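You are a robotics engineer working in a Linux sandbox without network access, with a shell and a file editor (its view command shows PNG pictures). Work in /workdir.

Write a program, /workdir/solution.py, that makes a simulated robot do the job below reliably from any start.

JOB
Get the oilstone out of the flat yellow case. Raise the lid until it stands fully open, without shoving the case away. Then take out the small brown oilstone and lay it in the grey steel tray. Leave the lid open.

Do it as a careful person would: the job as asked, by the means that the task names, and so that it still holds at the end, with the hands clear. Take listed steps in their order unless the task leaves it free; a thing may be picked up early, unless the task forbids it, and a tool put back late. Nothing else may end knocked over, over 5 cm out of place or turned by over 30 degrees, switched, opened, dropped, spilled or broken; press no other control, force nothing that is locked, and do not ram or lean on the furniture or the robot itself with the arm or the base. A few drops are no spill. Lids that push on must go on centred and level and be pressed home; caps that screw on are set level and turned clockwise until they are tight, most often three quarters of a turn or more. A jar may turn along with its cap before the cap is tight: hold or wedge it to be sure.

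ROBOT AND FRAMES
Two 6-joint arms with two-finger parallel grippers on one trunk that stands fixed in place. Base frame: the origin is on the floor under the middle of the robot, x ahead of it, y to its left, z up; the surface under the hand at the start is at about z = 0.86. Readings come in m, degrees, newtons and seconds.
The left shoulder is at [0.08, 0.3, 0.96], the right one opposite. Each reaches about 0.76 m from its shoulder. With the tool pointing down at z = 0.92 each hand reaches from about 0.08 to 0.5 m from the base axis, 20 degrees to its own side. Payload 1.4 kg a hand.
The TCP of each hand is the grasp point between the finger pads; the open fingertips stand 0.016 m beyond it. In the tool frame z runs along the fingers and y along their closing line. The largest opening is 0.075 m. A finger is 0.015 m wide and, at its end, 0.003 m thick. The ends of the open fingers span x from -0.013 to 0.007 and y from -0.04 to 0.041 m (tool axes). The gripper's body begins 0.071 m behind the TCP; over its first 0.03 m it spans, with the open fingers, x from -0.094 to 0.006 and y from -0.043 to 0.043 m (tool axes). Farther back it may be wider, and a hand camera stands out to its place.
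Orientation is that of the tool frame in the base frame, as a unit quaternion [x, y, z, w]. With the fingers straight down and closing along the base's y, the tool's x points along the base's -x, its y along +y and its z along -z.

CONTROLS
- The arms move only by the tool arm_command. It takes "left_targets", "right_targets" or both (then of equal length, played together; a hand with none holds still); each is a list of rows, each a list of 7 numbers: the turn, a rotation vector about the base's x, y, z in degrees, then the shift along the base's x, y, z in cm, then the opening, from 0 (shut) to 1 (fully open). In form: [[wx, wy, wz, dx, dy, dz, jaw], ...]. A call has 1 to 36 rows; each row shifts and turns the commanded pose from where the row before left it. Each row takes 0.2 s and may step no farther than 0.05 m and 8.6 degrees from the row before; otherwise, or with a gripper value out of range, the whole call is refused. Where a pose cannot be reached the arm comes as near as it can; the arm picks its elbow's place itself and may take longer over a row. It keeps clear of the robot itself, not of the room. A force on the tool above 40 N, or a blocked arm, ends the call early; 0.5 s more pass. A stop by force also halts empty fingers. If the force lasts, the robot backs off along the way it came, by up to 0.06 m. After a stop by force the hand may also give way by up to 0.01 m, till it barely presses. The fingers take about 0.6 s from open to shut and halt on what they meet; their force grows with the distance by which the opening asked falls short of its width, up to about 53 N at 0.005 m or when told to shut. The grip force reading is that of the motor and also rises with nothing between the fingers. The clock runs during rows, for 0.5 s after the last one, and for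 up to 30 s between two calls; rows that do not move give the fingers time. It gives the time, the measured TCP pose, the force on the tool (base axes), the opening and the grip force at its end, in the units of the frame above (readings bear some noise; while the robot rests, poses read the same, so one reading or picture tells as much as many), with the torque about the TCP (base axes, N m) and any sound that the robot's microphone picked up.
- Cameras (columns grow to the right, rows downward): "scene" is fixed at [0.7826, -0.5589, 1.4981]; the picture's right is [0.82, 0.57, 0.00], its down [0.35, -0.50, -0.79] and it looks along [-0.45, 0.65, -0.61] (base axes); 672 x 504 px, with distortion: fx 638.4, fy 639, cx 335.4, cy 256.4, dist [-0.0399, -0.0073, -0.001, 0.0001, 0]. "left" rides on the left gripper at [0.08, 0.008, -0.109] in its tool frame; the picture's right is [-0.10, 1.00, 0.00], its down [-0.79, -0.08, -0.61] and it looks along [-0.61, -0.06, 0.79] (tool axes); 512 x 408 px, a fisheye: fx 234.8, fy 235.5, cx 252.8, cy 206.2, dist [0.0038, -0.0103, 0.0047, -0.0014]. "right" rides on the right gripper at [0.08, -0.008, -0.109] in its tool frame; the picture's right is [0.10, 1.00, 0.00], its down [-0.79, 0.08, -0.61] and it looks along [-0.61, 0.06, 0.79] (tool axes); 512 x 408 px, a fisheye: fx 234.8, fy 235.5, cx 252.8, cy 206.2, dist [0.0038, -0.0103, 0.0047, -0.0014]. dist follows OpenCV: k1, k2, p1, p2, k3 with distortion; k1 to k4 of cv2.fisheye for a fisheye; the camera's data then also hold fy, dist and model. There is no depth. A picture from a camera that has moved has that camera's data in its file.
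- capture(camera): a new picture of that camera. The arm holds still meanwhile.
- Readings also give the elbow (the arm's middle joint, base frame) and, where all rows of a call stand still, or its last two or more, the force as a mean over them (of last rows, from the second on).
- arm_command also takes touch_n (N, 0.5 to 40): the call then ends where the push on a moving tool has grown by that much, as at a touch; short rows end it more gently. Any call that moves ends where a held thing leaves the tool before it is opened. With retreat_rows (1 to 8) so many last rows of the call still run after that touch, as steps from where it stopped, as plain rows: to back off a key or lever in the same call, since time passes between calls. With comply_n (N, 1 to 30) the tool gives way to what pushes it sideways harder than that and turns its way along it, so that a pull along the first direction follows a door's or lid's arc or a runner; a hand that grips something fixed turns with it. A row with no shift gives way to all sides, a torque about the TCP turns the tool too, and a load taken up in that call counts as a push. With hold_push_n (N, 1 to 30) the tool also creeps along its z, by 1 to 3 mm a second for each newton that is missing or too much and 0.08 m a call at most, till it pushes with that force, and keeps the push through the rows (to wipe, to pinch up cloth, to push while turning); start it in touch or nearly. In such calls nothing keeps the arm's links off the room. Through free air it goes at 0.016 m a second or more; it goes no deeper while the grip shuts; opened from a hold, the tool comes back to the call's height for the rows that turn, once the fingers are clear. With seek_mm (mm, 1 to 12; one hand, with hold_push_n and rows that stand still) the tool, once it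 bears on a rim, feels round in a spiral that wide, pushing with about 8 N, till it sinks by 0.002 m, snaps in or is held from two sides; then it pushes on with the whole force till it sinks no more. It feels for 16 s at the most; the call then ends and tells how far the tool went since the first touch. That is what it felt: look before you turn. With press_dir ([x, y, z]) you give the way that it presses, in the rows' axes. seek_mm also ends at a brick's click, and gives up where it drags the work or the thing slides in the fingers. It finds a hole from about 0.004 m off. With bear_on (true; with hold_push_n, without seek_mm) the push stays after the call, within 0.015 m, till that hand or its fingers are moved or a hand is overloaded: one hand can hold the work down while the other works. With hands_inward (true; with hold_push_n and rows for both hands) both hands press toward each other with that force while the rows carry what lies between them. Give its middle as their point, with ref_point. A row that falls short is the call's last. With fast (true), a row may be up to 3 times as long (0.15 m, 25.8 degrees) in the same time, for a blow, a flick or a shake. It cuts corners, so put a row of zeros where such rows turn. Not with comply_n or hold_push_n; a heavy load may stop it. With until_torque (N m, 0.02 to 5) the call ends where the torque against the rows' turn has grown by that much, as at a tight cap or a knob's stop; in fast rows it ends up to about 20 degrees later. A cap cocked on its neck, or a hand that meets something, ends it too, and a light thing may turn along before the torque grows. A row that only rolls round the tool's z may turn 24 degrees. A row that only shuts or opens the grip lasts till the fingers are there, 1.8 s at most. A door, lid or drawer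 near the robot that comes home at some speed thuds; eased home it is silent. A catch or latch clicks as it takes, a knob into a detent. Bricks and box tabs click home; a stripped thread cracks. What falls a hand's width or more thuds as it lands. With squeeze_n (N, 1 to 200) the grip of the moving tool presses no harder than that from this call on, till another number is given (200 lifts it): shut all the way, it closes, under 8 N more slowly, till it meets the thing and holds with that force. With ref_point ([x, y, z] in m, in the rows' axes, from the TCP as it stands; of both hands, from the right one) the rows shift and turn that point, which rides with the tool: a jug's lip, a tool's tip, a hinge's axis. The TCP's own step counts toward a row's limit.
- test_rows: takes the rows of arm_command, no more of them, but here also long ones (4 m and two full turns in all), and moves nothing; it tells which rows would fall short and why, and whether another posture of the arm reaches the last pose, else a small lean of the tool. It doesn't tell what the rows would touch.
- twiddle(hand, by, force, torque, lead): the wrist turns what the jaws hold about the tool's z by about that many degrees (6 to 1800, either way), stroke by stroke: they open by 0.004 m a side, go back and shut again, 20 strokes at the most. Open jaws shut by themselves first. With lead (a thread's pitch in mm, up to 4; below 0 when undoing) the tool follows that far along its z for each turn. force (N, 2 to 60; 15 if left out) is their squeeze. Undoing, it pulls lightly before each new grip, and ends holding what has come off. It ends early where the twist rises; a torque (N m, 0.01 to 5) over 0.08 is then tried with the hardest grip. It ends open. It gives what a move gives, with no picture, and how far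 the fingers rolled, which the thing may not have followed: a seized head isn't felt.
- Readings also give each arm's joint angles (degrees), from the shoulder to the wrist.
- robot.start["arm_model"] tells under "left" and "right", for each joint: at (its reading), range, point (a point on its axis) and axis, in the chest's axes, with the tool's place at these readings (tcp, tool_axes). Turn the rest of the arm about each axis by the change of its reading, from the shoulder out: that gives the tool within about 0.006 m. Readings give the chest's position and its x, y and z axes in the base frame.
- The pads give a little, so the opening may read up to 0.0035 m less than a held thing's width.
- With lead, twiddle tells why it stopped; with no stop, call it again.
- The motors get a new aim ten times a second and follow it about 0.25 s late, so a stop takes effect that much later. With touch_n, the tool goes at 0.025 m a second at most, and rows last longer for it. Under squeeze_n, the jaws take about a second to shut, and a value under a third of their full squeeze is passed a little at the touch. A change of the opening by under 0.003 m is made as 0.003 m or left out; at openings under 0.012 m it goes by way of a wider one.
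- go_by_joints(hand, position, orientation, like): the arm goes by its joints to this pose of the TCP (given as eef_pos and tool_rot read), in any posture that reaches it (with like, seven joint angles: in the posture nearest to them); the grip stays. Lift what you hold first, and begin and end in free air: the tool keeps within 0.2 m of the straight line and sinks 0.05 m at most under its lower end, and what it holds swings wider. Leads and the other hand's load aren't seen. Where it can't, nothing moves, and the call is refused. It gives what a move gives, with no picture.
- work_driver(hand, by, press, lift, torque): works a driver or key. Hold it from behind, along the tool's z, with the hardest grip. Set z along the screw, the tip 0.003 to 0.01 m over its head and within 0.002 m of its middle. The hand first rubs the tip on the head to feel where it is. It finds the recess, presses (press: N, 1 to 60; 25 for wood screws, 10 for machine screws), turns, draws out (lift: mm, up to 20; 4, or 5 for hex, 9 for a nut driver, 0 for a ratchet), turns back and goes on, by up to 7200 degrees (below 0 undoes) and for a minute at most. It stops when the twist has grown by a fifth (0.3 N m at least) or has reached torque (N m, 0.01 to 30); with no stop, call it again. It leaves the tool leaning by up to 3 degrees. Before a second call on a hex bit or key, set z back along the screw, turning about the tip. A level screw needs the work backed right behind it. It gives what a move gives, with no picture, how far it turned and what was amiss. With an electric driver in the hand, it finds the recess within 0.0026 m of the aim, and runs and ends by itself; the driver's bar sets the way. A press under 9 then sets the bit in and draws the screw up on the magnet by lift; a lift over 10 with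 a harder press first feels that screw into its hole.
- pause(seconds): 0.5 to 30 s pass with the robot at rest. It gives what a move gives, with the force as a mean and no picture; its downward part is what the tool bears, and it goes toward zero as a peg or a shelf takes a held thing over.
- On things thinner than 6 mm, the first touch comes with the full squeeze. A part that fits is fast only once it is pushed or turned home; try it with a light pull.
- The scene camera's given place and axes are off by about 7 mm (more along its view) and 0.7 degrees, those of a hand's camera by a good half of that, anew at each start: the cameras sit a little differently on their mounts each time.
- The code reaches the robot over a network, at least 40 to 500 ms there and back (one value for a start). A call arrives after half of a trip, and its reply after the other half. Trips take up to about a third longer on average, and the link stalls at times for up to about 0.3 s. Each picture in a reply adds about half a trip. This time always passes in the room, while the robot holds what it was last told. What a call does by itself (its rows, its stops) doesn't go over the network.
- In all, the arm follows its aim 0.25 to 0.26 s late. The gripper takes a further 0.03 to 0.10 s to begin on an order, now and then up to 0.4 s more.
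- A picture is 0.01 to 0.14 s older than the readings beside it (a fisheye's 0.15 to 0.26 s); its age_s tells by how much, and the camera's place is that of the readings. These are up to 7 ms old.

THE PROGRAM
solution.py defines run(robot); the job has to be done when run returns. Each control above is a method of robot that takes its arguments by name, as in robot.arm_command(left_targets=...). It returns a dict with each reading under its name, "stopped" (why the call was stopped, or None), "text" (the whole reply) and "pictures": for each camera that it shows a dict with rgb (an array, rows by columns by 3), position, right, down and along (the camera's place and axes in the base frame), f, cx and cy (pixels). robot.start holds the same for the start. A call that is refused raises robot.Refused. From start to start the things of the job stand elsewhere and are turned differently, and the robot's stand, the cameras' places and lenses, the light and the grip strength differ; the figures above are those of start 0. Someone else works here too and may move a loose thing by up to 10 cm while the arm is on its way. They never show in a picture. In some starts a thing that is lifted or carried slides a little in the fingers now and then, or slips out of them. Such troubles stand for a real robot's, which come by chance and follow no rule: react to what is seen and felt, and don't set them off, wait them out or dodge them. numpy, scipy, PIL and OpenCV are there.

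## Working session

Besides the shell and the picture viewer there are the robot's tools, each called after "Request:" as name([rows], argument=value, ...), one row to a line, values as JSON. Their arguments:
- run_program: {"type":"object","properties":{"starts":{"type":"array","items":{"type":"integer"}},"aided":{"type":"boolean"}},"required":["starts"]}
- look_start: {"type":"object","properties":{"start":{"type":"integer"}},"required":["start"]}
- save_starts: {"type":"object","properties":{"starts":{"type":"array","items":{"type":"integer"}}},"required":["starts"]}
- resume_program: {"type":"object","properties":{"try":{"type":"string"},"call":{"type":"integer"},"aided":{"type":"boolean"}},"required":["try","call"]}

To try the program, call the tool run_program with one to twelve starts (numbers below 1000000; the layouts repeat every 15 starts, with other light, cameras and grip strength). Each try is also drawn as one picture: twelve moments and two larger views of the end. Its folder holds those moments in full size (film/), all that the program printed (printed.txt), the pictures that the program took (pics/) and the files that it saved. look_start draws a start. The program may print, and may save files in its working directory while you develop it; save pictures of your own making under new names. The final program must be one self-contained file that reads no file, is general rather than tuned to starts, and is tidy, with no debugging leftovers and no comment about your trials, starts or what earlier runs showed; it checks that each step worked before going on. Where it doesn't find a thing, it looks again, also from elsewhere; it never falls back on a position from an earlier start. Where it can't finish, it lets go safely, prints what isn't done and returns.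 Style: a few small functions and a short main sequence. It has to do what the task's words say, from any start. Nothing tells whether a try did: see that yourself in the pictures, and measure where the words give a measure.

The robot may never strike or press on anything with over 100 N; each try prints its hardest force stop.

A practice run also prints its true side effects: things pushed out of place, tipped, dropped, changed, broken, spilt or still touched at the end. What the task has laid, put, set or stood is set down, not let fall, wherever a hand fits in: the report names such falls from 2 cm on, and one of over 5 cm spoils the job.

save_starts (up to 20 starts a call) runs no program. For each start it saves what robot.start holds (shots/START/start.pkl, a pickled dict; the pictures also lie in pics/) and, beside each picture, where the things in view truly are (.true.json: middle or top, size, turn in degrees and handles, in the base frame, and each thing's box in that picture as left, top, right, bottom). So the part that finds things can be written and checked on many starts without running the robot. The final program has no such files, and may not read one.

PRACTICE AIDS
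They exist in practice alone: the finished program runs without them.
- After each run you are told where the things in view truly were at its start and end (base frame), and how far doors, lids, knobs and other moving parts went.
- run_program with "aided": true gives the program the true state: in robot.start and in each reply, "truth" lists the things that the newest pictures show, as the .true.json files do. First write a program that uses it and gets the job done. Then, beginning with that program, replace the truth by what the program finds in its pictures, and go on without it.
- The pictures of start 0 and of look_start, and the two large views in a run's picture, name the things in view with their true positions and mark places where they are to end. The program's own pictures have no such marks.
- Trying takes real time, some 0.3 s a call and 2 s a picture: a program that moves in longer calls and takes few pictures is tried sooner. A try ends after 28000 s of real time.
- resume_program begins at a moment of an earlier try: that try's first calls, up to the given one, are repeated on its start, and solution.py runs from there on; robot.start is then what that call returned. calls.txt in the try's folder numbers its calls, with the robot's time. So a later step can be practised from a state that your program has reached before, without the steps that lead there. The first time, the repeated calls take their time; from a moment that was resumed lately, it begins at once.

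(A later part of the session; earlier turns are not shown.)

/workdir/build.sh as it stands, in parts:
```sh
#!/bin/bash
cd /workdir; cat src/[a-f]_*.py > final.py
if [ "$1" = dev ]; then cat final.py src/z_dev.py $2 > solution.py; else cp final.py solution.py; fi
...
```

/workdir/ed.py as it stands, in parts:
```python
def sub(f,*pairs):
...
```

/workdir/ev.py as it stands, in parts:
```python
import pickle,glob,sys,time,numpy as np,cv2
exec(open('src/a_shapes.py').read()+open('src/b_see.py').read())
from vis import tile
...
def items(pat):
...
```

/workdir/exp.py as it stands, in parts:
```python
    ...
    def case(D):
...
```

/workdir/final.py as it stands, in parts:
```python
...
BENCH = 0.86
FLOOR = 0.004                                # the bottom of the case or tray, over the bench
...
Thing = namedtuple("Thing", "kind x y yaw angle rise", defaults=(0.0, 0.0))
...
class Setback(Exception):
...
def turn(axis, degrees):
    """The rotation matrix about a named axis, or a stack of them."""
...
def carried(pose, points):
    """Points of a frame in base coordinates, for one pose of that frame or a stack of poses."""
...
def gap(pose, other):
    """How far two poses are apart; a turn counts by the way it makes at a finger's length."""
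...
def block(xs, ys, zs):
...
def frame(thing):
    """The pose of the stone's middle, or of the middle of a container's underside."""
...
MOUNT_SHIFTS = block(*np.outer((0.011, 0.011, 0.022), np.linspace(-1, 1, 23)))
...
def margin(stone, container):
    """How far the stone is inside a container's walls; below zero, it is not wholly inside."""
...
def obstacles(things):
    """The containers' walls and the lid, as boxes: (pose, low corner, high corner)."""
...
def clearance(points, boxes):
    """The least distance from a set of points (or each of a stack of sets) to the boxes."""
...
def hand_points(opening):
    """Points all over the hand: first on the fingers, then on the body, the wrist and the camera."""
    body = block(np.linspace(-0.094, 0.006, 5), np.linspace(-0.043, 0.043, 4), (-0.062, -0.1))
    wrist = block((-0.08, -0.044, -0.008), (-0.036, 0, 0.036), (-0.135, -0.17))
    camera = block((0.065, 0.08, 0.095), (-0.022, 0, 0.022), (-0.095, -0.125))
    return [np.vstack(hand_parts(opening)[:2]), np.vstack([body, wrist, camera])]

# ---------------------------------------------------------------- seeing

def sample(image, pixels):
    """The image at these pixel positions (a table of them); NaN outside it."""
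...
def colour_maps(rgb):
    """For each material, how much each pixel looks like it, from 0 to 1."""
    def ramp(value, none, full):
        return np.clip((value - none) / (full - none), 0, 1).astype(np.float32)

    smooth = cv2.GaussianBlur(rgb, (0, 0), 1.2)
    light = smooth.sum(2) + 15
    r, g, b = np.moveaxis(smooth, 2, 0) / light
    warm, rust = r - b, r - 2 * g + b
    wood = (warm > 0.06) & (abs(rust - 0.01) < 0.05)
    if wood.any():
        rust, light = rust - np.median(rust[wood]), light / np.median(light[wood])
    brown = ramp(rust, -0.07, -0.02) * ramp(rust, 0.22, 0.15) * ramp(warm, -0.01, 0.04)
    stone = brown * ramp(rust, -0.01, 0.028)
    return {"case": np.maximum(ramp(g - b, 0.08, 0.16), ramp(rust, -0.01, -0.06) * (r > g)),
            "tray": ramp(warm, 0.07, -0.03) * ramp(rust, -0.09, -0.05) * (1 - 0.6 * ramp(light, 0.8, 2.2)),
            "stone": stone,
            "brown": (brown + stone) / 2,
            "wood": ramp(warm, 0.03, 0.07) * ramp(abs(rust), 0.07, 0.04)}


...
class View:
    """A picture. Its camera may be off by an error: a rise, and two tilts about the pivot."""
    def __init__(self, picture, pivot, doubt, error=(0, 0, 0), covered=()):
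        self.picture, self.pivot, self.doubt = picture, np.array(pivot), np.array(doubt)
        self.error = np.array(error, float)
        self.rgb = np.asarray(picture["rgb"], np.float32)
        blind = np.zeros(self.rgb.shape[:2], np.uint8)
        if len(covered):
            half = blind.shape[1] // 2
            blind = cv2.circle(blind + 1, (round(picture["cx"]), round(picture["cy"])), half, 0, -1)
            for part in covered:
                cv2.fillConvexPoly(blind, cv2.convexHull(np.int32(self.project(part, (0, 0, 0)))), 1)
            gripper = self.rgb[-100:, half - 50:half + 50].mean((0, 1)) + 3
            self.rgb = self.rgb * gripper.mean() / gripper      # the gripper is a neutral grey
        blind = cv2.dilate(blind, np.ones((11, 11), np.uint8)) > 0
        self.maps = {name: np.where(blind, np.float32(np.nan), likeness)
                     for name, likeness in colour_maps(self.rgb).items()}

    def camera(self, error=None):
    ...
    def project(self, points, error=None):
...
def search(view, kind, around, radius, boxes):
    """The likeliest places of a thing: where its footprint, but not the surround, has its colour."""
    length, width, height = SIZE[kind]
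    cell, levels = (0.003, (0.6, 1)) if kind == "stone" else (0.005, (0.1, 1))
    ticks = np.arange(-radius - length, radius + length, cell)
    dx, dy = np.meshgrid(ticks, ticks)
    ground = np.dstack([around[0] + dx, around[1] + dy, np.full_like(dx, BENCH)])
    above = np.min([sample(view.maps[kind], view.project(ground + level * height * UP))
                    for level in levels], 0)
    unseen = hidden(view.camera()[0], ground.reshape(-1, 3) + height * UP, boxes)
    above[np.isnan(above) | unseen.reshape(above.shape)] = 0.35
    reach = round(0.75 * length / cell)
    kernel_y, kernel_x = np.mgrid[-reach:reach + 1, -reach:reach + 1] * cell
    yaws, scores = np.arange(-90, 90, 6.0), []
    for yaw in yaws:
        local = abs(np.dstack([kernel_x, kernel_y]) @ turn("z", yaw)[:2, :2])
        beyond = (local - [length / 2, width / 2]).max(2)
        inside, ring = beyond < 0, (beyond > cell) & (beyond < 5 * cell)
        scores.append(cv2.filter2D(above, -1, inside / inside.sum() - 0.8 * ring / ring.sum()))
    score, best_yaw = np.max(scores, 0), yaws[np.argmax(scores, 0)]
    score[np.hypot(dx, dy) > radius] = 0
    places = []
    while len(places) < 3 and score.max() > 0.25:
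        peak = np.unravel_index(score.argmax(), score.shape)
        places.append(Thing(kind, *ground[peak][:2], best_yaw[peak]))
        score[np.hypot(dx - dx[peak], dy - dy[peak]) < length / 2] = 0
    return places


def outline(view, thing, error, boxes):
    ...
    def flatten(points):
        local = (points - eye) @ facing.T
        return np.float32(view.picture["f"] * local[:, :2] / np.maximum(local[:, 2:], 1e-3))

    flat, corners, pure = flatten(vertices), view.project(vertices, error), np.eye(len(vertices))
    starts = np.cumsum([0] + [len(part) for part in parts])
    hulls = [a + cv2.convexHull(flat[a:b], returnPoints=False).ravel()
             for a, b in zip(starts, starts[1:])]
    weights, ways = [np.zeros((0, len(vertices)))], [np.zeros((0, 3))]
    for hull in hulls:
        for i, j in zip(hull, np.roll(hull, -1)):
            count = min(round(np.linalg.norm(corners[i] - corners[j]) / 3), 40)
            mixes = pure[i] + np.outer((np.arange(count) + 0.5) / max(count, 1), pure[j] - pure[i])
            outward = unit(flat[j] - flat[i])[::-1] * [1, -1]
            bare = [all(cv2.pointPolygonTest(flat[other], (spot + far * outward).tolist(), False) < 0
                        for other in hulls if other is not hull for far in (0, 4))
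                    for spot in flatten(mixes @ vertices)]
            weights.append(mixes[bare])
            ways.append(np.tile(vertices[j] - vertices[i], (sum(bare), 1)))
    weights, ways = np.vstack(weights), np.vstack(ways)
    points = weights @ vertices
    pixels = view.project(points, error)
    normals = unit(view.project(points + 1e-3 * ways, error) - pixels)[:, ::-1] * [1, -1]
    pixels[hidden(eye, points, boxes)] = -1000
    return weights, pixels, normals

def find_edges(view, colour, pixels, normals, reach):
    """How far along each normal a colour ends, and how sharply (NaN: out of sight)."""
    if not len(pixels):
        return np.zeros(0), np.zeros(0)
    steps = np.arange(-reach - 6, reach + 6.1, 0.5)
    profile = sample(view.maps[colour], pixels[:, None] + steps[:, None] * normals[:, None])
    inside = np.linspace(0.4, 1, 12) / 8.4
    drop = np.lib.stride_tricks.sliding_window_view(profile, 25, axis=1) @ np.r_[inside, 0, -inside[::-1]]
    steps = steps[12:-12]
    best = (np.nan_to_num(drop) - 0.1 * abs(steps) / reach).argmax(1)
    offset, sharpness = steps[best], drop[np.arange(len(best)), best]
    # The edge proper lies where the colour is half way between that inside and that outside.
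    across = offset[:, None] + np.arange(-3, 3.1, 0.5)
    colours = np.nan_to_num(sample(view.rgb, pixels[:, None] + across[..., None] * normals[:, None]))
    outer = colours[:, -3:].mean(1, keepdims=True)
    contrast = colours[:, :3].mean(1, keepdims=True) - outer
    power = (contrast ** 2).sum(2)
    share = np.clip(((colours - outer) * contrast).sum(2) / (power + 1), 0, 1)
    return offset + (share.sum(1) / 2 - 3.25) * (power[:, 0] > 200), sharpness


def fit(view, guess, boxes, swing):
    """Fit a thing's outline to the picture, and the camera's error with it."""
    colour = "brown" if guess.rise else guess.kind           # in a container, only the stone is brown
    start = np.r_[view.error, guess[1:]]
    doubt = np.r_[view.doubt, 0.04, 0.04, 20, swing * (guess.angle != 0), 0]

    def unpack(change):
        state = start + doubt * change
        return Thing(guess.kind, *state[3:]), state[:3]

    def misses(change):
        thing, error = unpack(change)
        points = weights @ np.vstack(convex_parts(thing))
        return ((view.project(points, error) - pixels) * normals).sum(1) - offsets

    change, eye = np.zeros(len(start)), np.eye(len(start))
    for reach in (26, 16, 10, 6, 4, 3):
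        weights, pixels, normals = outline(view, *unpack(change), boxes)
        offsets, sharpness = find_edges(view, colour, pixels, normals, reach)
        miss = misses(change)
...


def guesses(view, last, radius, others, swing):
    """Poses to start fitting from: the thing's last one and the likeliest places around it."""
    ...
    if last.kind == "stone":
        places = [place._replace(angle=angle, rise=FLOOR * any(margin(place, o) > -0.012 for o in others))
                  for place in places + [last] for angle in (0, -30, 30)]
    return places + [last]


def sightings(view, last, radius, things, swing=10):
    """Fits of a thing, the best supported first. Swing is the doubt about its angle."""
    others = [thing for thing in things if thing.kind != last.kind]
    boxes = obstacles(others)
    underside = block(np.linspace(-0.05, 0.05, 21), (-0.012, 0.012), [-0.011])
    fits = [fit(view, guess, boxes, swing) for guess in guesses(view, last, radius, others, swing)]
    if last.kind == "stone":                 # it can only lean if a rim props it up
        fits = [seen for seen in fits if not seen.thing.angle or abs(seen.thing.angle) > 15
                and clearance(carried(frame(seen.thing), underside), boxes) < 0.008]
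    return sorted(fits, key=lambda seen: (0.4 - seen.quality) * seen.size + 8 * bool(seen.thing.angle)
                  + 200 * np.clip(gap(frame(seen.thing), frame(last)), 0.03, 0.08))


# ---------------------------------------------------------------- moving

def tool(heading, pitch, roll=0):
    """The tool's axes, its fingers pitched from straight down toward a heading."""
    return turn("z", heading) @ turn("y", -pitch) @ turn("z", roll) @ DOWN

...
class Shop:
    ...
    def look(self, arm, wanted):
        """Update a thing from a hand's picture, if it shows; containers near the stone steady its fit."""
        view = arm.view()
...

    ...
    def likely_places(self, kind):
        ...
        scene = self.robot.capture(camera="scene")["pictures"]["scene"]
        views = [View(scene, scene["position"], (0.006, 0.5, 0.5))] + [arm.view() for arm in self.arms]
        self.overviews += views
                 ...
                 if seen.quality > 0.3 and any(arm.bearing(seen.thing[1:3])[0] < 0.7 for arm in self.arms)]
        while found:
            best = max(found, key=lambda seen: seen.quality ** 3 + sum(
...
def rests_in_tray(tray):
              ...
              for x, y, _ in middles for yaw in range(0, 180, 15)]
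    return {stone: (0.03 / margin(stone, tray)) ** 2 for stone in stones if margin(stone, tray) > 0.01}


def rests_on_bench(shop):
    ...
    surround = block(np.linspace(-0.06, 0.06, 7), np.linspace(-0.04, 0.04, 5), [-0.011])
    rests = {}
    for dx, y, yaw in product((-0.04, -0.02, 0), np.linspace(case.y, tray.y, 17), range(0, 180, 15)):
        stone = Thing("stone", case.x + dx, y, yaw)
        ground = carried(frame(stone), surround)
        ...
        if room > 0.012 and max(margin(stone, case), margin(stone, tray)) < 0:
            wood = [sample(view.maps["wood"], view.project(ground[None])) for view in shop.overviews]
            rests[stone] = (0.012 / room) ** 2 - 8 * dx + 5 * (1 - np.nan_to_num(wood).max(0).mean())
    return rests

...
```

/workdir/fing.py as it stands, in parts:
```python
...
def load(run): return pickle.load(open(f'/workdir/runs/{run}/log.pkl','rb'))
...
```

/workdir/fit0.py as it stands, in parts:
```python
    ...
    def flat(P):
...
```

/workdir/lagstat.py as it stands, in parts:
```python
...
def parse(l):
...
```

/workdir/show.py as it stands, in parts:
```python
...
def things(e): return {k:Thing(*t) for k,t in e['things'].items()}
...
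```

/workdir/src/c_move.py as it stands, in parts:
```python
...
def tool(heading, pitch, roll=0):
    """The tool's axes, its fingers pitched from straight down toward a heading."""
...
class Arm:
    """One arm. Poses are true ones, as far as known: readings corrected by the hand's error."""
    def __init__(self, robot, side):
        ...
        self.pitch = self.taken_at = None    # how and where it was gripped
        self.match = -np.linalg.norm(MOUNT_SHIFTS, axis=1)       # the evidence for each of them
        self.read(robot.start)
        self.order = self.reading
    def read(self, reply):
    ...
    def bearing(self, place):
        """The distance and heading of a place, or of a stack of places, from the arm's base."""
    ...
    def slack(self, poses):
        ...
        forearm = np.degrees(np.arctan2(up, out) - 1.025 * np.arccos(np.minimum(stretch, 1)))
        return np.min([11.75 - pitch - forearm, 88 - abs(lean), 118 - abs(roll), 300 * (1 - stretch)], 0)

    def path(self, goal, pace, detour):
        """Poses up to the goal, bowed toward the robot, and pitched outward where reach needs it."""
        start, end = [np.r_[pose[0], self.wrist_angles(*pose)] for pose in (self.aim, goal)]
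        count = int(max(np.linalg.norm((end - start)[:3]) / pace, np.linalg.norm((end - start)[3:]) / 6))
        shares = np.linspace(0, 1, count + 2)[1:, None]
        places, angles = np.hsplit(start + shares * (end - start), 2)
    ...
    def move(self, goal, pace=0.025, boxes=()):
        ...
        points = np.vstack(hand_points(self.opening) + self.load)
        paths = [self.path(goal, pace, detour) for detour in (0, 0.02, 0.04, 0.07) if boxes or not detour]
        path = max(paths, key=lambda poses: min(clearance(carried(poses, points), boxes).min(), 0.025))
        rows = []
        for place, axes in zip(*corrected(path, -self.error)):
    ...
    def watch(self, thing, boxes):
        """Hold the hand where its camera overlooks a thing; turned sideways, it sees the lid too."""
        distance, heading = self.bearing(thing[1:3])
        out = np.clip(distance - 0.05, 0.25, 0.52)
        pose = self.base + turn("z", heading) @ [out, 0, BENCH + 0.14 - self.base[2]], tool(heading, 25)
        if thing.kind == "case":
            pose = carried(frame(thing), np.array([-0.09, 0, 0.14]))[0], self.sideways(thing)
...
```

```bash
cd /workdir && cp final.py before_tidy.py && python - <<'E'
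from ed import sub
sub('a_shapes.py','"""Points all over the hand: first on the fingers, then on the body, the wrist and the camera."""','"""Points all over the hand: first on the fingers, then on its body, wrist and camera."""',
'np.vstack([body, wrist, camera])]\n','np.vstack([body, wrist, camera])]\n\n')
sub('b_see.py',
'''    stone = brown * ramp(rust, -0.01, 0.028)
''','''    stone = brown * ramp(rust, -0.01, 0.028)
    grey = ramp(warm, 0.07, -0.03) * ramp(rust, -0.09, -0.05)
''',
'"tray": ramp(warm, 0.07, -0.03) * ramp(rust, -0.09, -0.05) * (1','"tray": grey * (1',
'''                cv2.fillConvexPoly(blind, cv2.convexHull(np.int32(self.project(part, (0, 0, 0)))), 1)
''','''                pixels = np.int32(self.project(part, (0, 0, 0)))
                cv2.fillConvexPoly(blind, cv2.convexHull(pixels), 1)
''',
'The likeliest places of a thing: where its footprint, but not the surround, has its colour.',"A thing's likeliest places: where its footprint, but not the surround, has its colour.",
'''            bare = [all(cv2.pointPolygonTest(flat[other], (spot + far * outward).tolist(), False) < 0
                        for other in hulls if other is not hull for far in (0, 4))
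                    for spot in flatten(mixes @ vertices)]
''','''            bare = [all(cv2.pointPolygonTest(other, (spot + far * outward).tolist(), False) < 0
                        for other in others for far in (0, 4))
                    for spot in flatten(mixes @ vertices)]
''',
'''    for hull in hulls:
''','''    for hull in hulls:
        others = [flat[other] for other in hulls if other is not hull]
''',
'''    drop = np.lib.stride_tricks.sliding_window_view(profile, 25, axis=1) @ np.r_[inside, 0, -inside[::-1]]
''','''    windows = np.lib.stride_tricks.sliding_window_view(profile, 25, axis=1)
    drop = windows @ np.r_[inside, 0, -inside[::-1]]
''',
'''    across = offset[:, None] + np.arange(-3, 3.1, 0.5)
    colours = np.nan_to_num(sample(view.rgb, pixels[:, None] + across[..., None] * normals[:, None]))
''','''    across = (offset[:, None] + np.arange(-3, 3.1, 0.5))[..., None] * normals[:, None]
    colours = np.nan_to_num(sample(view.rgb, pixels[:, None] + across))
''',
'guess.kind           # in a container, only the stone is brown','guess.kind       # in a container, only the stone is brown',
'''        places = [place._replace(angle=angle, rise=FLOOR * any(margin(place, o) > -0.012 for o in others))
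                  for place in places + [last] for angle in (0, -30, 30)]
''','''        places = [place._replace(rise=FLOOR * any(margin(place, box) > -0.012 for box in others))
                  for place in places + [last]]
        places = [place._replace(angle=angle) for place in places for angle in (0, -30, 30)]
''',
('def sightings',None),
'''def sightings(view, last, radius, things, swing=10):
    """Fits of a thing, the best supported first. Swing is the doubt about its angle."""
    def propped(stone):
        underside = block(np.linspace(-0.05, 0.05, 21), (-0.012, 0.012), [-0.011])
        return abs(stone.angle) > 15 and clearance(carried(frame(stone), underside), boxes) < 0.008

    def support(seen):
        moved = np.clip(gap(frame(seen.thing), frame(last)), 0.03, 0.08)
        return (seen.quality - 0.4) * seen.size - 8 * bool(seen.thing.angle) - 200 * moved

    others = [thing for thing in things if thing.kind != last.kind]
    boxes = obstacles(others)
    fits = [fit(view, guess, boxes, swing) for guess in guesses(view, last, radius, others, swing)]
    if last.kind == "stone":                 # it can only lean if a rim props it up
        fits = [seen for seen in fits if not seen.thing.angle or propped(seen.thing)]
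    return sorted(fits, key=support, reverse=True)

''')
sub('c_move.py',
'''        return np.min([11.75 - pitch - forearm, 88 - abs(lean), 118 - abs(roll), 300 * (1 - stretch)], 0)
''','''        elbow = 300 * (1 - stretch)
        return np.min([elbow, 11.75 - pitch - forearm, 88 - abs(lean), 118 - abs(roll)], 0)
''',
'Poses up to the goal, bowed toward the robot, and pitched outward where reach needs it.','Poses up to the goal, bowed toward the robot and pitched outward if reach needs it.',
'''        count = int(max(np.linalg.norm((end - start)[:3]) / pace, np.linalg.norm((end - start)[3:]) / 6))
''','''        distance, swing = np.linalg.norm((end - start).reshape(2, 3), axis=1)
        count = int(max(distance / pace, swing / 6))
''',
'''        paths = [self.path(goal, pace, detour) for detour in (0, 0.02, 0.04, 0.07) if boxes or not detour]
        path = max(paths, key=lambda poses: min(clearance(carried(poses, points), boxes).min(), 0.025))
''','''        detours = (0, 0.02, 0.04, 0.07) if boxes else (0,)
        path = max((self.path(goal, pace, detour) for detour in detours),
                   key=lambda poses: min(clearance(carried(poses, points), boxes).min(), 0.025))
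''',
'Hold the hand where its camera overlooks a thing; turned sideways, it sees the lid too.','Hold the hand where its camera overlooks a thing; sideways, it sees the lid too.',
'''        pose = self.base + turn("z", heading) @ [out, 0, BENCH + 0.14 - self.base[2]], tool(heading, 25)
''','''        place = self.base + turn("z", heading) @ [out, 0, BENCH + 0.14 - self.base[2]]
        pose = place, tool(heading, 25)
''',
'''        self.match = -np.linalg.norm(MOUNT_SHIFTS, axis=1)       # the evidence for each of them
''','''        self.match = -np.linalg.norm(MOUNT_SHIFTS, axis=1)       # the evidence for each shift
''')
sub('d_find.py',
"Update a thing from a hand's picture, if it shows; containers near the stone steady its fit.","Update a thing from a hand's picture, if it shows; containers steady the stone's fit.",
('        views = [View(scene','        while found:'),
'''        views = [View(scene, scene["position"], (0.006, 0.5, 0.5)), *map(Arm.view, self.arms)]
        self.overviews += views
        last = self.things.get(kind, Thing(kind, 0, 0, 0))._replace(x=0.4, y=0)
        fits = [sightings(view, last, 0.45, self.things.values()) for view in views]
        found = [seen for seen in sum(fits, []) if seen.quality > 0.3
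                 and any(arm.bearing(seen.thing[1:3])[0] < 0.7 for arm in self.arms)]
''')
sub('e_plan.py',
'''    return {stone: (0.03 / margin(stone, tray)) ** 2 for stone in stones if margin(stone, tray) > 0.01}
''','''    rooms = {stone: margin(stone, tray) for stone in stones}
    return {stone: (0.03 / room) ** 2 for stone, room in rooms.items() if room > 0.01}
''',
'''    rests = {}
    for dx, y, yaw in product((-0.04, -0.02, 0), np.linspace(case.y, tray.y, 17), range(0, 180, 15)):
''','''    rests, between = {}, np.linspace(case.y, tray.y, 17)
    for dx, y, yaw in product((-0.04, -0.02, 0), between, range(0, 180, 15)):
''',
'''            wood = [sample(view.maps["wood"], view.project(ground[None])) for view in shop.overviews]
            rests[stone] = (0.012 / room) ** 2 - 8 * dx + 5 * (1 - np.nan_to_num(wood).max(0).mean())
''','''            wood = np.nan_to_num([sample(view.maps["wood"], view.project(ground[None]))
                                  for view in shop.overviews])
            rests[stone] = (0.012 / room) ** 2 - 8 * dx + 5 * (1 - wood.max(0).mean())
''')
E
./build.sh; awk 'length>100{print FILENAME":"FNR": "$0}' final.py
python - <<'E'
import ast,re,pickle,numpy as np
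import final as A, before_tidy as B
s=open('final.py').read();t=ast.parse(s)
names=[n.name for n in ast.walk(t) if isinstance(n,(ast.FunctionDef,ast.ClassDef))]+[n.id for n in ast.walk(t) if isinstance(n,ast.Name) and isinstance(n.ctx,ast.Store)]
print('unused:',{n for n in names if len(re.findall(r'\b'+n+r'\b',s))<2})
L=pickle.load(open('runs/016_start39/log.pkl','rb'));w=0
for e in L[::3]:
    r=[M.sightings(M.View(e['picture'],e['pivot'],e['doubt'],e['error'],e['covered']),M.Thing(*e['last']),e['radius'],[M.Thing(*x) for x in e['things'].values()],e['swing'])[0].thing[1:] for M in(A,B)]
    w=max(w,abs(np.subtract(*r)).max())
print('max diff',w)
E
grep -c "truth\|pickle\|open(" solution.py
```

```text
947 final.py
unused: {'run'}
max diff 0
0
```

Request:
run_program(starts=[105,106,107,108,109,110,111,112,113,114])

```text
start 105: the program ran to its end; ended at 198 s after 101 calls; force stops 0; side effects: none; picture: runs/017_start105/film.png
truly, at the start (base frame, m): electrode case lid middle [0.519, -0.15, 0.904], turned to -0.0 degrees (shut 0.0, open 110.0); oilstone middle [0.52, -0.15, 0.875], turned -90.0 degrees; arbor tray top [0.526, 0.172, 0.864], turned -171.0 degrees; arbor tray middle [0.526, 0.172, 0.88], turned -171.0 degrees; yellow electrode case middle [0.52, -0.15, 0.878], turned -90.0 degrees; left bench drawer middle [0.58, 0.28, 0.71], slid to 0.0 (shut 0.0, open 0.36); middle bench drawer middle [0.58, -0.2, 0.71], slid to 0.0 (shut 0.0, open 0.36); bright burr middle [0.71, 0.341, 0.866], slid to -0.0 (shut 0.0, open 0.003); nylon blank middle [0.71, -0.38, 0.882], turned -90.0 degrees; nylon pip middle [0.71, -0.38, 0.904], slid to -0.0 (shut 0.0, open 0.005); steel flat middle [0.71, 0.42, 0.866], turned -90.0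 degrees; aluminium blank middle [0.695, -0.46, 0.882], turned -90.0 degrees; aluminium pip middle [0.695, -0.46, 0.904], slid to -0.0 (shut 0.0, open 0.005); dull burr middle [0.77, 0.341, 0.866], slid to 0.0 (shut 0.0, open 0.003); knurled nut middle [0.75, -0.15, 0.898], turned -90.0 degrees; brass blank middle [0.69, -0.55, 0.882], turned -90.0 degrees
truly, at the end (base frame, m): electrode case lid middle [0.611, -0.15, 0.954], turned to 110.0 degrees (shut 0.0, open 110.0); oilstone middle [0.502, 0.163, 0.875], turned -156.0 degrees; arbor tray top [0.526, 0.172, 0.864], turned -171.0 degrees; arbor tray middle [0.526, 0.172, 0.88], turned -171.0 degrees; yellow electrode case middle [0.52, -0.15, 0.878], turned -90.0 degrees
truly, parts that move: electrode case lid turns from 0 (shut) to 110 (open) degrees: -0 at the start, -0 to 110 on the way, 110 at the end; left bench drawer slides from 0 (shut) to 360 (open) mm: 0 at the start, 0 to 0 on the way, 0 at the end; middle bench drawer slides from 0 (shut) to 360 (open) mm: 0 at the start, 0 to 0 on the way, 0 at the end; bright burr slides from 0 (shut) to 3 (open) mm: -0 at the start, -0 to -0 on the way, -0 at the end; nylon pip slides from 0 (shut) to 5 (open) mm: -0 at the start, -0 to -0 on the way, -0 at the end; aluminium pip slides from 0 (shut) to 5 (open) mm: -0 at the start, -0 to -0 on the way, -0 at the end; dull burr slides from 0 (shut) to 3 (open) mm: 0 at the start, 0 to 0 on the way, 0 at the end; brass pip slides from 0 (shut) to 5 (open) mm: 0 at the start, 0 to 0 on the way, 0 at the end
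Setback: the stone had to be drawn away from a wall first.
Done: the lid stands open and the oilstone lies in the tray.

start 106: the program ran to its end; ended at 155 s after 90 calls; force stops 0; side effects: none; picture: runs/017_start106/film.png
truly, at the start (base frame, m): electrode case lid middle [0.519, -0.15, 0.904], turned to -0.0 degrees (shut 0.0, open 110.0); oilstone middle [0.52, -0.15, 0.875], turned -90.0 degrees; arbor tray top [0.546, 0.112, 0.864], turned 136.0 degrees; yellow electrode case middle [0.52, -0.15, 0.878], turned -90.0 degrees; arbor tray middle [0.546, 0.112, 0.88], turned 136.0 degrees; left bench drawer middle [0.58, 0.28, 0.71], slid to 0.0 (shut 0.0, open 0.36); middle bench drawer middle [0.58, -0.2, 0.71], slid to 0.0 (shut 0.0, open 0.36); bright burr middle [0.71, 0.341, 0.866], slid to -0.0 (shut 0.0, open 0.003); nylon blank middle [0.71, -0.38, 0.882], turned -90.0 degrees; steel flat middle [0.71, 0.42, 0.866], turned -90.0 degrees; aluminium blank middle [0.695, -0.46, 0.882], turned -90.0 degrees; dull burr middle [0.77, 0.341, 0.866], slid to 0.0 (shut 0.0, open 0.003); knurled nut middle [0.75, -0.15, 0.898], turned -90.0 degrees; brass blank middle [0.69, -0.55, 0.882], turned -90.0 degrees; brass pip middle [0.69, -0.55, 0.904], slid to 0.0 (shut 0.0, open 0.005); steel flat middle [0.77, 0.42, 0.866], turned -90.0 degrees
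truly, at the end (base frame, m): electrode case lid middle [0.611, -0.15, 0.954], turned to 110.0 degrees (shut 0.0, open 110.0); oilstone middle [0.535, 0.128, 0.875], turned -165.0 degrees; arbor tray top [0.546, 0.112, 0.864], turned 136.0 degrees; yellow electrode case middle [0.52, -0.15, 0.878], turned -90.0 degrees; arbor tray middle [0.546, 0.112, 0.88], turned 136.0 degrees
truly, parts that move: electrode case lid turns from 0 (shut) to 110 (open) degrees: -0 at the start, -0 to 110 on the way, 110 at the end; left bench drawer slides from 0 (shut) to 360 (open) mm: 0 at the start, 0 to 0 on the way, 0 at the end; middle bench drawer slides from 0 (shut) to 360 (open) mm: 0 at the start, 0 to 0 on the way, 0 at the end; bright burr slides from 0 (shut) to 3 (open) mm: -0 at the start, -0 to -0 on the way, -0 at the end; dull burr slides from 0 (shut) to 3 (open) mm: 0 at the start, 0 to 0 on the way, 0 at the end; brass pip slides from 0 (shut) to 5 (open) mm: 0 at the start, 0 to 0 on the way, 0 at the end; front bush slides from 0 (shut) to 16 (open) mm: 0 at the start, 0 to 0 on the way, 0 at the end; press ram slides from 0 (shut) to 60 (open) mm: 0 at the start, 0 to 0 on the way, 0 at the end
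Setback: the stone is not between the fingers.
Done: the lid stands open and the oilstone lies in the tray.

start 107: the program ran to its end; ended at 156 s after 100 calls; force stops 0; side effects: none; picture: runs/017_start107/film.png
truly, at the start (base frame, m): electrode case lid middle [0.519, -0.15, 0.904], turned to -0.0 degrees (shut 0.0, open 110.0); oilstone middle [0.52, -0.15, 0.875], turned -90.0 degrees; arbor tray top [0.498, 0.182, 0.864], turned 159.0 degrees; yellow electrode case middle [0.52, -0.15, 0.878], turned -90.0 degrees; arbor tray middle [0.498, 0.182, 0.88], turned 159.0 degrees; middle bench drawer middle [0.58, -0.2, 0.71], slid to 0.0 (shut 0.0, open 0.36); nylon blank middle [0.71, -0.38, 0.882], turned -90.0 degrees; left bench drawer middle [0.58, 0.28, 0.71], slid to 0.0 (shut 0.0, open 0.36); aluminium blank middle [0.695, -0.46, 0.882], turned -90.0 degrees; brass blank middle [0.69, -0.55, 0.882], turned -90.0 degrees; knurled nut middle [0.75, -0.15, 0.898], turned -90.0 degrees; fixture plate middle [0.75, -0.11, 0.882], turned -90.0 degrees; bright burr middle [0.71, 0.341, 0.866], slid to -0.0 (shut 0.0, open 0.003); steel flat middle [0.71, 0.42, 0.866], turned -90.0 degrees; knurled nut middle [0.75, -0.07, 0.898], turned -90.0 degrees; collet chuck middle [0.83, -0.28, 0.902], turned -90.0 degrees
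truly, at the end (base frame, m): electrode case lid middle [0.611, -0.15, 0.954], turned to 110.0 degrees (shut 0.0, open 110.0); oilstone middle [0.504, 0.179, 0.875], turned 159.0 degrees; arbor tray top [0.498, 0.182, 0.864], turned 159.0 degrees; arbor tray middle [0.498, 0.182, 0.88], turned 159.0 degrees; yellow electrode case middle [0.52, -0.15, 0.878], turned -90.0 degrees
truly, parts that move: electrode case lid turns from 0 (shut) to 110 (open) degrees: -0 at the start, -0 to 110 on the way, 110 at the end; middle bench drawer slides from 0 (shut) to 360 (open) mm: 0 at the start, 0 to 0 on the way, 0 at the end; left bench drawer slides from 0 (shut) to 360 (open) mm: 0 at the start, 0 to 0 on the way, 0 at the end; bright burr slides from 0 (shut) to 3 (open) mm: -0 at the start, -0 to -0 on the way, -0 at the end; front bush slides from 0 (shut) to 16 (open) mm: 0 at the start, 0 to 0 on the way, 0 at the end; dull burr slides from 0 (shut) to 3 (open) mm: 0 at the start, 0 to 0 on the way, 0 at the end; press ram slides from 0 (shut) to 60 (open) mm: 0 at the start, 0 to 0 on the way, 0 at the end; rear bush slides from 0 (shut) to 16 (open) mm: 0 at the start, 0 to 0 on the way, 0 at the end
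Done: the lid stands open and the oilstone lies in the tray.

start 108: the program ran to its end; ended at 249 s after 143 calls; force stops 0; side effects: none; picture: runs/017_start108/film.png
truly, at the start (base frame, m): electrode case lid middle [0.469, -0.2, 0.904], turned to -0.0 degrees (shut 0.0, open 110.0); oilstone middle [0.47, -0.2, 0.875], turned -90.0 degrees; arbor tray top [0.536, 0.03, 0.864], turned 111.0 degrees; yellow electrode case middle [0.47, -0.2, 0.878], turned -90.0 degrees; left bench drawer middle [0.53, 0.23, 0.71], slid to 0.0 (shut 0.0, open 0.36); steel flat middle [0.66, 0.37, 0.866], turned -90.0 degrees; middle bench drawer middle [0.53, -0.25, 0.71], slid to 0.0 (shut 0.0, open 0.36); arbor tray middle [0.536, 0.03, 0.88], turned 111.0 degrees; dull burr middle [0.72, 0.291, 0.866], slid to 0.0 (shut 0.0, open 0.003); steel flat middle [0.72, 0.37, 0.866], turned -90.0 degrees; nylon blank middle [0.66, -0.43, 0.882], turned -90.0 degrees; nylon pip middle [0.66, -0.43, 0.904], slid to -0.0 (shut 0.0, open 0.005); aluminium blank middle [0.645, -0.51, 0.882], turned -90.0 degrees; aluminium pip middle [0.645, -0.51, 0.904], slid to -0.0 (shut 0.0, open 0.005); knurled nut middle [0.7, -0.2, 0.898], turned -90.0 degrees; front bush middle [0.68, 0.0, 0.886], slid to 0.0 (shut 0.0, open 0.016)
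truly, at the end (base frame, m): electrode case lid middle [0.561, -0.2, 0.954], turned to 110.0 degrees (shut 0.0, open 110.0); oilstone middle [0.537, 0.037, 0.875], turned -98.0 degrees; arbor tray top [0.536, 0.03, 0.864], turned 111.0 degrees; yellow electrode case middle [0.471, -0.2, 0.878], turned -90.0 degrees; arbor tray middle [0.536, 0.03, 0.88], turned 111.0 degrees; bright burr middle [0.66, 0.291, 0.866], slid to -0.0 (shut 0.0, open 0.003); nylon pip middle [0.66, -0.43, 0.904], slid to -0.0 (shut 0.0, open 0.005); steel flat middle [0.66, 0.37, 0.866], turned -90.0 degrees; nylon blank middle [0.66, -0.43, 0.882], turned -90.0 degrees; middle bench drawer middle [0.53, -0.25, 0.71], slid to 0.0 (shut 0.0, open 0.36); left bench drawer middle [0.53, 0.23, 0.71], slid to 0.0 (shut 0.0, open 0.36); aluminium pip middle [0.645, -0.51, 0.904], slid to -0.0 (shut 0.0, open 0.005); aluminium blank middle [0.645, -0.51, 0.882], turned -90.0 degrees
truly, parts that move: electrode case lid turns from 0 (shut) to 110 (open) degrees: -0 at the start, -0 to 110 on the way, 110 at the end; left bench drawer slides from 0 (shut) to 360 (open) mm: 0 at the start, 0 to 0 on the way, 0 at the end; middle bench drawer slides from 0 (shut) to 360 (open) mm: 0 at the start, 0 to 0 on the way, 0 at the end; dull burr slides from 0 (shut) to 3 (open) mm: 0 at the start, 0 to 0 on the way, 0 at the end; nylon pip slides from 0 (shut) to 5 (open) mm: -0 at the start, -0 to -0 on the way, -0 at the end; aluminium pip slides from 0 (shut) to 5 (open) mm: -0 at the start, -0 to -0 on the way, -0 at the end; front bush slides from 0 (shut) to 16 (open) mm: 0 at the start, 0 to 0 on the way, 0 at the end; rear bush slides from 0 (shut) to 16 (open) mm: 0 at the start, 0 to 0 on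 the way, 0 at the end
Setback: the stone had to be drawn away from a wall first.
Setback: the stone had to be drawn away from a wall first.
Setback: the stone is not between the fingers.
Setback: the stone is not between the fingers.
Done: the lid stands open and the oilstone lies in the tray.

start 109: the program ran to its end; ended at 181 s after 102 calls; force stops 0; side effects: none; picture: runs/017_start109/film.png
truly, at the start (base frame, m): electrode case lid middle [0.519, -0.15, 0.904], turned to -0.0 degrees (shut 0.0, open 110.0); oilstone middle [0.52, -0.15, 0.875], turned -90.0 degrees; arbor tray top [0.481, 0.214, 0.864], turned -18.0 degrees; yellow electrode case middle [0.52, -0.15, 0.878], turned -90.0 degrees; arbor tray middle [0.481, 0.214, 0.88], turned -18.0 degrees; middle bench drawer middle [0.58, -0.2, 0.71], slid to 0.0 (shut 0.0, open 0.36); nylon blank middle [0.71, -0.38, 0.882], turned -90.0 degrees; nylon pip middle [0.71, -0.38, 0.904], slid to -0.0 (shut 0.0, open 0.005); left bench drawer middle [0.58, 0.28, 0.71], slid to 0.0 (shut 0.0, open 0.36); aluminium blank middle [0.695, -0.46, 0.882], turned -90.0 degrees; aluminium pip middle [0.695, -0.46, 0.904], slid to -0.0 (shut 0.0, open 0.005); knurled nut middle [0.75, -0.15, 0.898], turned -90.0 degrees; brass blank middle [0.69, -0.55, 0.882], turned -90.0 degrees; brass pip middle [0.69, -0.55, 0.904], slid to 0.0 (shut 0.0, open 0.005); fixture plate middle [0.75, -0.11, 0.882], turned -90.0 degrees; bright burr middle [0.71, 0.341, 0.866], slid to -0.0 (shut 0.0, open 0.003)
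truly, at the end (base frame, m): electrode case lid middle [0.611, -0.15, 0.954], turned to 110.0 degrees (shut 0.0, open 110.0); oilstone middle [0.483, 0.213, 0.875], turned 161.0 degrees; arbor tray top [0.481, 0.214, 0.864], turned -18.0 degrees; arbor tray middle [0.481, 0.214, 0.88], turned -18.0 degrees; yellow electrode case middle [0.52, -0.15, 0.878], turned -90.0 degrees
truly, parts that move: electrode case lid turns from 0 (shut) to 110 (open) degrees: -0 at the start, -0 to 110 on the way, 110 at the end; middle bench drawer slides from 0 (shut) to 360 (open) mm: 0 at the start, 0 to 0 on the way, 0 at the end; nylon pip slides from 0 (shut) to 5 (open) mm: -0 at the start, -0 to -0 on the way, -0 at the end; left bench drawer slides from 0 (shut) to 360 (open) mm: 0 at the start, 0 to 0 on the way, 0 at the end; aluminium pip slides from 0 (shut) to 5 (open) mm: -0 at the start, -0 to -0 on the way, -0 at the end; brass pip slides from 0 (shut) to 5 (open) mm: 0 at the start, 0 to 0 on the way, 0 at the end; bright burr slides from 0 (shut) to 3 (open) mm: -0 at the start, -0 to -0 on the way, -0 at the end; front bush slides from 0 (shut) to 16 (open) mm: 0 at the start, 0 to 0 on the way, 0 at the end
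Done: the lid stands open and the oilstone lies in the tray.

start 110: the program ran to its end; ended at 201 s after 100 calls; force stops 0; side effects: none; picture: runs/017_start110/film.png
truly, at the start (base frame, m): electrode case lid middle [0.469, -0.15, 0.904], turned to -0.0 degrees (shut 0.0, open 110.0); oilstone middle [0.47, -0.15, 0.875], turned -90.0 degrees; arbor tray top [0.513, 0.06, 0.864], turned -16.0 degrees; yellow electrode case middle [0.47, -0.15, 0.878], turned -90.0 degrees; left bench drawer middle [0.53, 0.28, 0.71], slid to 0.0 (shut 0.0, open 0.36); middle bench drawer middle [0.53, -0.2, 0.71], slid to 0.0 (shut 0.0, open 0.36); arbor tray middle [0.513, 0.06, 0.88], turned -16.0 degrees; bright burr middle [0.66, 0.341, 0.866], slid to -0.0 (shut 0.0, open 0.003); nylon blank middle [0.66, -0.38, 0.882], turned -90.0 degrees; nylon pip middle [0.66, -0.38, 0.904], slid to -0.0 (shut 0.0, open 0.005); steel flat middle [0.66, 0.42, 0.866], turned -90.0 degrees; aluminium blank middle [0.645, -0.46, 0.882], turned -90.0 degrees; aluminium pip middle [0.645, -0.46, 0.904], slid to -0.0 (shut 0.0, open 0.005); dull burr middle [0.72, 0.341, 0.866], slid to 0.0 (shut 0.0, open 0.003); knurled nut middle [0.7, -0.15, 0.898], turned -90.0 degrees; steel flat middle [0.72, 0.42, 0.866], turned -90.0 degrees
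truly, at the end (base frame, m): electrode case lid middle [0.56, -0.15, 0.954], turned to 110.0 degrees (shut 0.0, open 110.0); oilstone middle [0.491, 0.069, 0.875], turned -165.0 degrees; arbor tray top [0.513, 0.06, 0.864], turned -16.0 degrees; yellow electrode case middle [0.47, -0.15, 0.878], turned -90.0 degrees; arbor tray middle [0.513, 0.06, 0.88], turned -16.0 degrees; bright burr middle [0.66, 0.341, 0.866], slid to -0.0 (shut 0.0, open 0.003); nylon blank middle [0.66, -0.38, 0.882], turned -90.0 degrees; aluminium blank middle [0.645, -0.46, 0.882], turned -90.0 degrees; steel flat middle [0.66, 0.42, 0.866], turned -90.0 degrees; left bench drawer middle [0.53, 0.28, 0.71], slid to 0.0 (shut 0.0, open 0.36)
truly, parts that move: electrode case lid turns from 0 (shut) to 110 (open) degrees: -0 at the start, -0 to 110 on the way, 110 at the end; left bench drawer slides from 0 (shut) to 360 (open) mm: 0 at the start, 0 to 0 on the way, 0 at the end; middle bench drawer slides from 0 (shut) to 360 (open) mm: 0 at the start, 0 to 0 on the way, 0 at the end; bright burr slides from 0 (shut) to 3 (open) mm: -0 at the start, -0 to -0 on the way, -0 at the end; nylon pip slides from 0 (shut) to 5 (open) mm: -0 at the start, -0 to -0 on the way, -0 at the end; aluminium pip slides from 0 (shut) to 5 (open) mm: -0 at the start, -0 to -0 on the way, -0 at the end; dull burr slides from 0 (shut) to 3 (open) mm: 0 at the start, 0 to 0 on the way, 0 at the end; brass pip slides from 0 (shut) to 5 (open) mm: 0 at the start, 0 to 0 on the way, 0 at the end
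Setback: the stone had to be drawn away from a wall first.
Done: the lid stands open and the oilstone lies in the tray.

start 111: the program ran to its end; ended at 126 s after 72 calls; force stops 0; side effects: none; picture: runs/017_start111/film.png
truly, at the start (base frame, m): electrode case lid middle [0.519, -0.25, 0.904], turned to -0.0 degrees (shut 0.0, open 110.0); arbor tray top [0.494, -0.001, 0.864], turned 96.0 degrees; yellow electrode case middle [0.52, -0.25, 0.878], turned -90.0 degrees; middle bench drawer middle [0.58, -0.3, 0.71], slid to 0.0 (shut 0.0, open 0.36); left bench drawer middle [0.58, 0.18, 0.71], slid to 0.0 (shut 0.0, open 0.36); arbor tray middle [0.494, -0.001, 0.88], turned 96.0 degrees; steel flat middle [0.71, 0.32, 0.866], turned -90.0 degrees; bright burr middle [0.71, 0.241, 0.866], slid to -0.0 (shut 0.0, open 0.003); knurled nut middle [0.75, -0.25, 0.898], turned -90.0 degrees; nylon blank middle [0.71, -0.48, 0.882], turned -90.0 degrees; nylon pip middle [0.71, -0.48, 0.904], slid to -0.0 (shut 0.0, open 0.005); fixture plate middle [0.75, -0.21, 0.882], turned -90.0 degrees; knurled nut middle [0.75, -0.17, 0.898], turned -90.0 degrees; steel flat middle [0.77, 0.32, 0.866], turned -90.0 degrees; dull burr middle [0.77, 0.241, 0.866], slid to 0.0 (shut 0.0, open 0.003); aluminium blank middle [0.695, -0.56, 0.882], turned -90.0 degrees
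truly, at the end (base frame, m): electrode case lid middle [0.611, -0.25, 0.954], turned to 110.0 degrees (shut 0.0, open 110.0); oilstone middle [0.501, -0.003, 0.875], turned -83.0 degrees; arbor tray top [0.494, -0.001, 0.864], turned 96.0 degrees; yellow electrode case middle [0.521, -0.25, 0.878], turned -90.0 degrees; arbor tray middle [0.494, -0.001, 0.88], turned 96.0 degrees
truly, parts that move: electrode case lid turns from 0 (shut) to 110 (open) degrees: -0 at the start, -0 to 110 on the way, 110 at the end; middle bench drawer slides from 0 (shut) to 360 (open) mm: 0 at the start, 0 to 0 on the way, 0 at the end; left bench drawer slides from 0 (shut) to 360 (open) mm: 0 at the start, 0 to 0 on the way, 0 at the end; bright burr slides from 0 (shut) to 3 (open) mm: -0 at the start, -0 to -0 on the way, -0 at the end; nylon pip slides from 0 (shut) to 5 (open) mm: -0 at the start, -0 to -0 on the way, -0 at the end; dull burr slides from 0 (shut) to 3 (open) mm: 0 at the start, 0 to 0 on the way, 0 at the end; aluminium pip slides from 0 (shut) to 5 (open) mm: -0 at the start, -0 to -0 on the way, -0 at the end; front bush slides from 0 (shut) to 16 (open) mm: 0 at the start, 0 to 0 on the way, 0 at the end
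Done: the lid stands open and the oilstone lies in the tray.

start 112: the program ran to its end; ended at 227 s after 136 calls; force stops 0; side effects: none; picture: runs/017_start112/film.png
truly, at the start (base frame, m): electrode case lid middle [0.569, -0.2, 0.904], turned to -0.0 degrees (shut 0.0, open 110.0); oilstone middle [0.57, -0.2, 0.875], turned -90.0 degrees; arbor tray top [0.63, 0.16, 0.864], turned -144.0 degrees; yellow electrode case middle [0.57, -0.2, 0.878], turned -90.0 degrees; arbor tray middle [0.63, 0.16, 0.88], turned -144.0 degrees; middle bench drawer middle [0.63, -0.25, 0.71], slid to 0.0 (shut 0.0, open 0.36); left bench drawer middle [0.63, 0.23, 0.71], slid to 0.0 (shut 0.0, open 0.36); bright burr middle [0.76, 0.291, 0.866], slid to -0.0 (shut 0.0, open 0.003); steel flat middle [0.76, 0.37, 0.866], turned -90.0 degrees; nylon blank middle [0.76, -0.43, 0.882], turned -90.0 degrees; aluminium blank middle [0.745, -0.51, 0.882], turned -90.0 degrees; knurled nut middle [0.8, -0.2, 0.898], turned -90.0 degrees; fixture plate middle [0.8, -0.16, 0.882], turned -90.0 degrees; steel flat middle [0.82, 0.37, 0.866], turned -90.0 degrees; knurled nut middle [0.8, -0.12, 0.898], turned -90.0 degrees
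truly, at the end (base frame, m): electrode case lid middle [0.663, -0.201, 0.954], turned to 110.0 degrees (shut 0.0, open 110.0); oilstone middle [0.632, 0.161, 0.875], turned -158.0 degrees; arbor tray top [0.63, 0.16, 0.864], turned -144.0 degrees; yellow electrode case middle [0.572, -0.2, 0.878], turned -91.0 degrees; arbor tray middle [0.63, 0.16, 0.88], turned -144.0 degrees
truly, parts that move: electrode case lid turns from 0 (shut) to 110 (open) degrees: -0 at the start, -0 to 110 on the way, 110 at the end; middle bench drawer slides from 0 (shut) to 360 (open) mm: 0 at the start, 0 to 0 on the way, 0 at the end; left bench drawer slides from 0 (shut) to 360 (open) mm: 0 at the start, 0 to 0 on the way, 0 at the end; bright burr slides from 0 (shut) to 3 (open) mm: -0 at the start, -0 to -0 on the way, -0 at the end; front bush slides from 0 (shut) to 16 (open) mm: 0 at the start, 0 to 0 on the way, 0 at the end; press ram slides from 0 (shut) to 60 (open) mm: 0 at the start, 0 to 0 on the way, 0 at the end; rear bush slides from 0 (shut) to 16 (open) mm: 0 at the start, 0 to 0 on the way, 0 at the end; press lever turns from 0 (shut) to 150 (open) degrees: 0 at the start, 0 to 0 on the way, 0 at the end
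Setback: the stone is not between the fingers.
Done: the lid stands open and the oilstone lies in the tray.

start 113: the program ran to its end; ended at 185 s after 100 calls; force stops 0; side effects: none; picture: runs/017_start113/film.png
truly, at the start (base frame, m): electrode case lid middle [0.519, -0.15, 0.904], turned to -0.0 degrees (shut 0.0, open 110.0); oilstone middle [0.52, -0.15, 0.875], turned -90.0 degrees; arbor tray top [0.539, 0.17, 0.864], turned 159.0 degrees; yellow electrode case middle [0.52, -0.15, 0.878], turned -90.0 degrees; arbor tray middle [0.539, 0.17, 0.88], turned 159.0 degrees; left bench drawer middle [0.58, 0.28, 0.71], slid to 0.0 (shut 0.0, open 0.36); middle bench drawer middle [0.58, -0.2, 0.71], slid to 0.0 (shut 0.0, open 0.36); bright burr middle [0.71, 0.341, 0.866], slid to -0.0 (shut 0.0, open 0.003); nylon blank middle [0.71, -0.38, 0.882], turned -90.0 degrees; steel flat middle [0.71, 0.42, 0.866], turned -90.0 degrees; aluminium blank middle [0.695, -0.46, 0.882], turned -90.0 degrees; dull burr middle [0.77, 0.341, 0.866], slid to 0.0 (shut 0.0, open 0.003); knurled nut middle [0.75, -0.15, 0.898], turned -90.0 degrees; brass blank middle [0.69, -0.55, 0.882], turned -90.0 degrees; brass pip middle [0.69, -0.55, 0.904], slid to 0.0 (shut 0.0, open 0.005); steel flat middle [0.77, 0.42, 0.866], turned -90.0 degrees
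truly, at the end (base frame, m): electrode case lid middle [0.611, -0.15, 0.954], turned to 110.0 degrees (shut 0.0, open 110.0); oilstone middle [0.541, 0.168, 0.875], turned 158.0 degrees; arbor tray top [0.539, 0.17, 0.864], turned 159.0 degrees; yellow electrode case middle [0.52, -0.15, 0.878], turned -90.0 degrees; arbor tray middle [0.539, 0.17, 0.88], turned 159.0 degrees
truly, parts that move: electrode case lid turns from 0 (shut) to 110 (open) degrees: -0 at the start, -0 to 110 on the way, 110 at the end; left bench drawer slides from 0 (shut) to 360 (open) mm: 0 at the start, 0 to 0 on the way, 0 at the end; middle bench drawer slides from 0 (shut) to 360 (open) mm: 0 at the start, 0 to 0 on the way, 0 at the end; bright burr slides from 0 (shut) to 3 (open) mm: -0 at the start, -0 to -0 on the way, -0 at the end; dull burr slides from 0 (shut) to 3 (open) mm: 0 at the start, 0 to 0 on the way, 0 at the end; brass pip slides from 0 (shut) to 5 (open) mm: 0 at the start, 0 to 0 on the way, 0 at the end; front bush slides from 0 (shut) to 16 (open) mm: 0 at the start, 0 to 0 on the way, 0 at the end; press ram slides from 0 (shut) to 60 (open) mm: 0 at the start, 0 to 0 on the way, 0 at the end
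Done: the lid stands open and the oilstone lies in the tray.

start 114: the program ran to its end; ended at 231 s after 110 calls; force stops 0; side effects: none; picture: runs/017_start114/film.png
truly, at the start (base frame, m): electrode case lid middle [0.469, -0.25, 0.904], turned to -0.0 degrees (shut 0.0, open 110.0); arbor tray top [0.53, 0.076, 0.864], turned 122.0 degrees; yellow electrode case middle [0.47, -0.25, 0.878], turned -90.0 degrees; left bench drawer middle [0.53, 0.18, 0.71], slid to 0.0 (shut 0.0, open 0.36); arbor tray middle [0.53, 0.076, 0.88], turned 122.0 degrees; steel flat middle [0.66, 0.32, 0.866], turned -90.0 degrees; bright burr middle [0.66, 0.241, 0.866], slid to -0.0 (shut 0.0, open 0.003); middle bench drawer middle [0.53, -0.3, 0.71], slid to 0.0 (shut 0.0, open 0.36); steel flat middle [0.72, 0.32, 0.866], turned -90.0 degrees; dull burr middle [0.72, 0.241, 0.866], slid to 0.0 (shut 0.0, open 0.003); knurled nut middle [0.7, -0.25, 0.898], turned -90.0 degrees; nylon blank middle [0.66, -0.48, 0.882], turned -90.0 degrees; fixture plate middle [0.7, -0.21, 0.882], turned -90.0 degrees; knurled nut middle [0.7, -0.17, 0.898], turned -90.0 degrees; aluminium blank middle [0.645, -0.56, 0.882], turned -90.0 degrees; aluminium pip middle [0.645, -0.56, 0.904], slid to -0.0 (shut 0.0, open 0.005)
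truly, at the end (base frame, m): electrode case lid middle [0.561, -0.25, 0.954], turned to 110.0 degrees (shut 0.0, open 110.0); oilstone middle [0.541, 0.067, 0.875], turned 121.0 degrees; arbor tray top [0.53, 0.076, 0.864], turned 122.0 degrees; yellow electrode case middle [0.47, -0.25, 0.878], turned -90.0 degrees; arbor tray middle [0.53, 0.076, 0.88], turned 122.0 degrees; steel flat middle [0.66, 0.32, 0.866], turned -90.0 degrees; bright burr middle [0.66, 0.241, 0.866], slid to -0.0 (shut 0.0, open 0.003); middle bench drawer middle [0.53, -0.3, 0.71], slid to 0.0 (shut 0.0, open 0.36); knurled nut middle [0.7, -0.25, 0.898], turned -90.0 degrees; left bench drawer middle [0.53, 0.18, 0.71], slid to 0.0 (shut 0.0, open 0.36)
truly, parts that move: electrode case lid turns from 0 (shut) to 110 (open) degrees: -0 at the start, -0 to 110 on the way, 110 at the end; left bench drawer slides from 0 (shut) to 360 (open) mm: 0 at the start, 0 to 0 on the way, 0 at the end; bright burr slides from 0 (shut) to 3 (open) mm: -0 at the start, -0 to -0 on the way, -0 at the end; middle bench drawer slides from 0 (shut) to 360 (open) mm: 0 at the start, 0 to 0 on the way, 0 at the end; dull burr slides from 0 (shut) to 3 (open) mm: 0 at the start, 0 to 0 on the way, 0 at the end; aluminium pip slides from 0 (shut) to 5 (open) mm: -0 at the start, -0 to -0 on the way, -0 at the end; front bush slides from 0 (shut) to 16 (open) mm: 0 at the start, 0 to 0 on the way, 0 at the end; press ram slides from 0 (shut) to 60 (open) mm: 0 at the start, 0 to 0 on the way, 0 at the end
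Done: the lid stands open and the oilstone lies in the tray.
```

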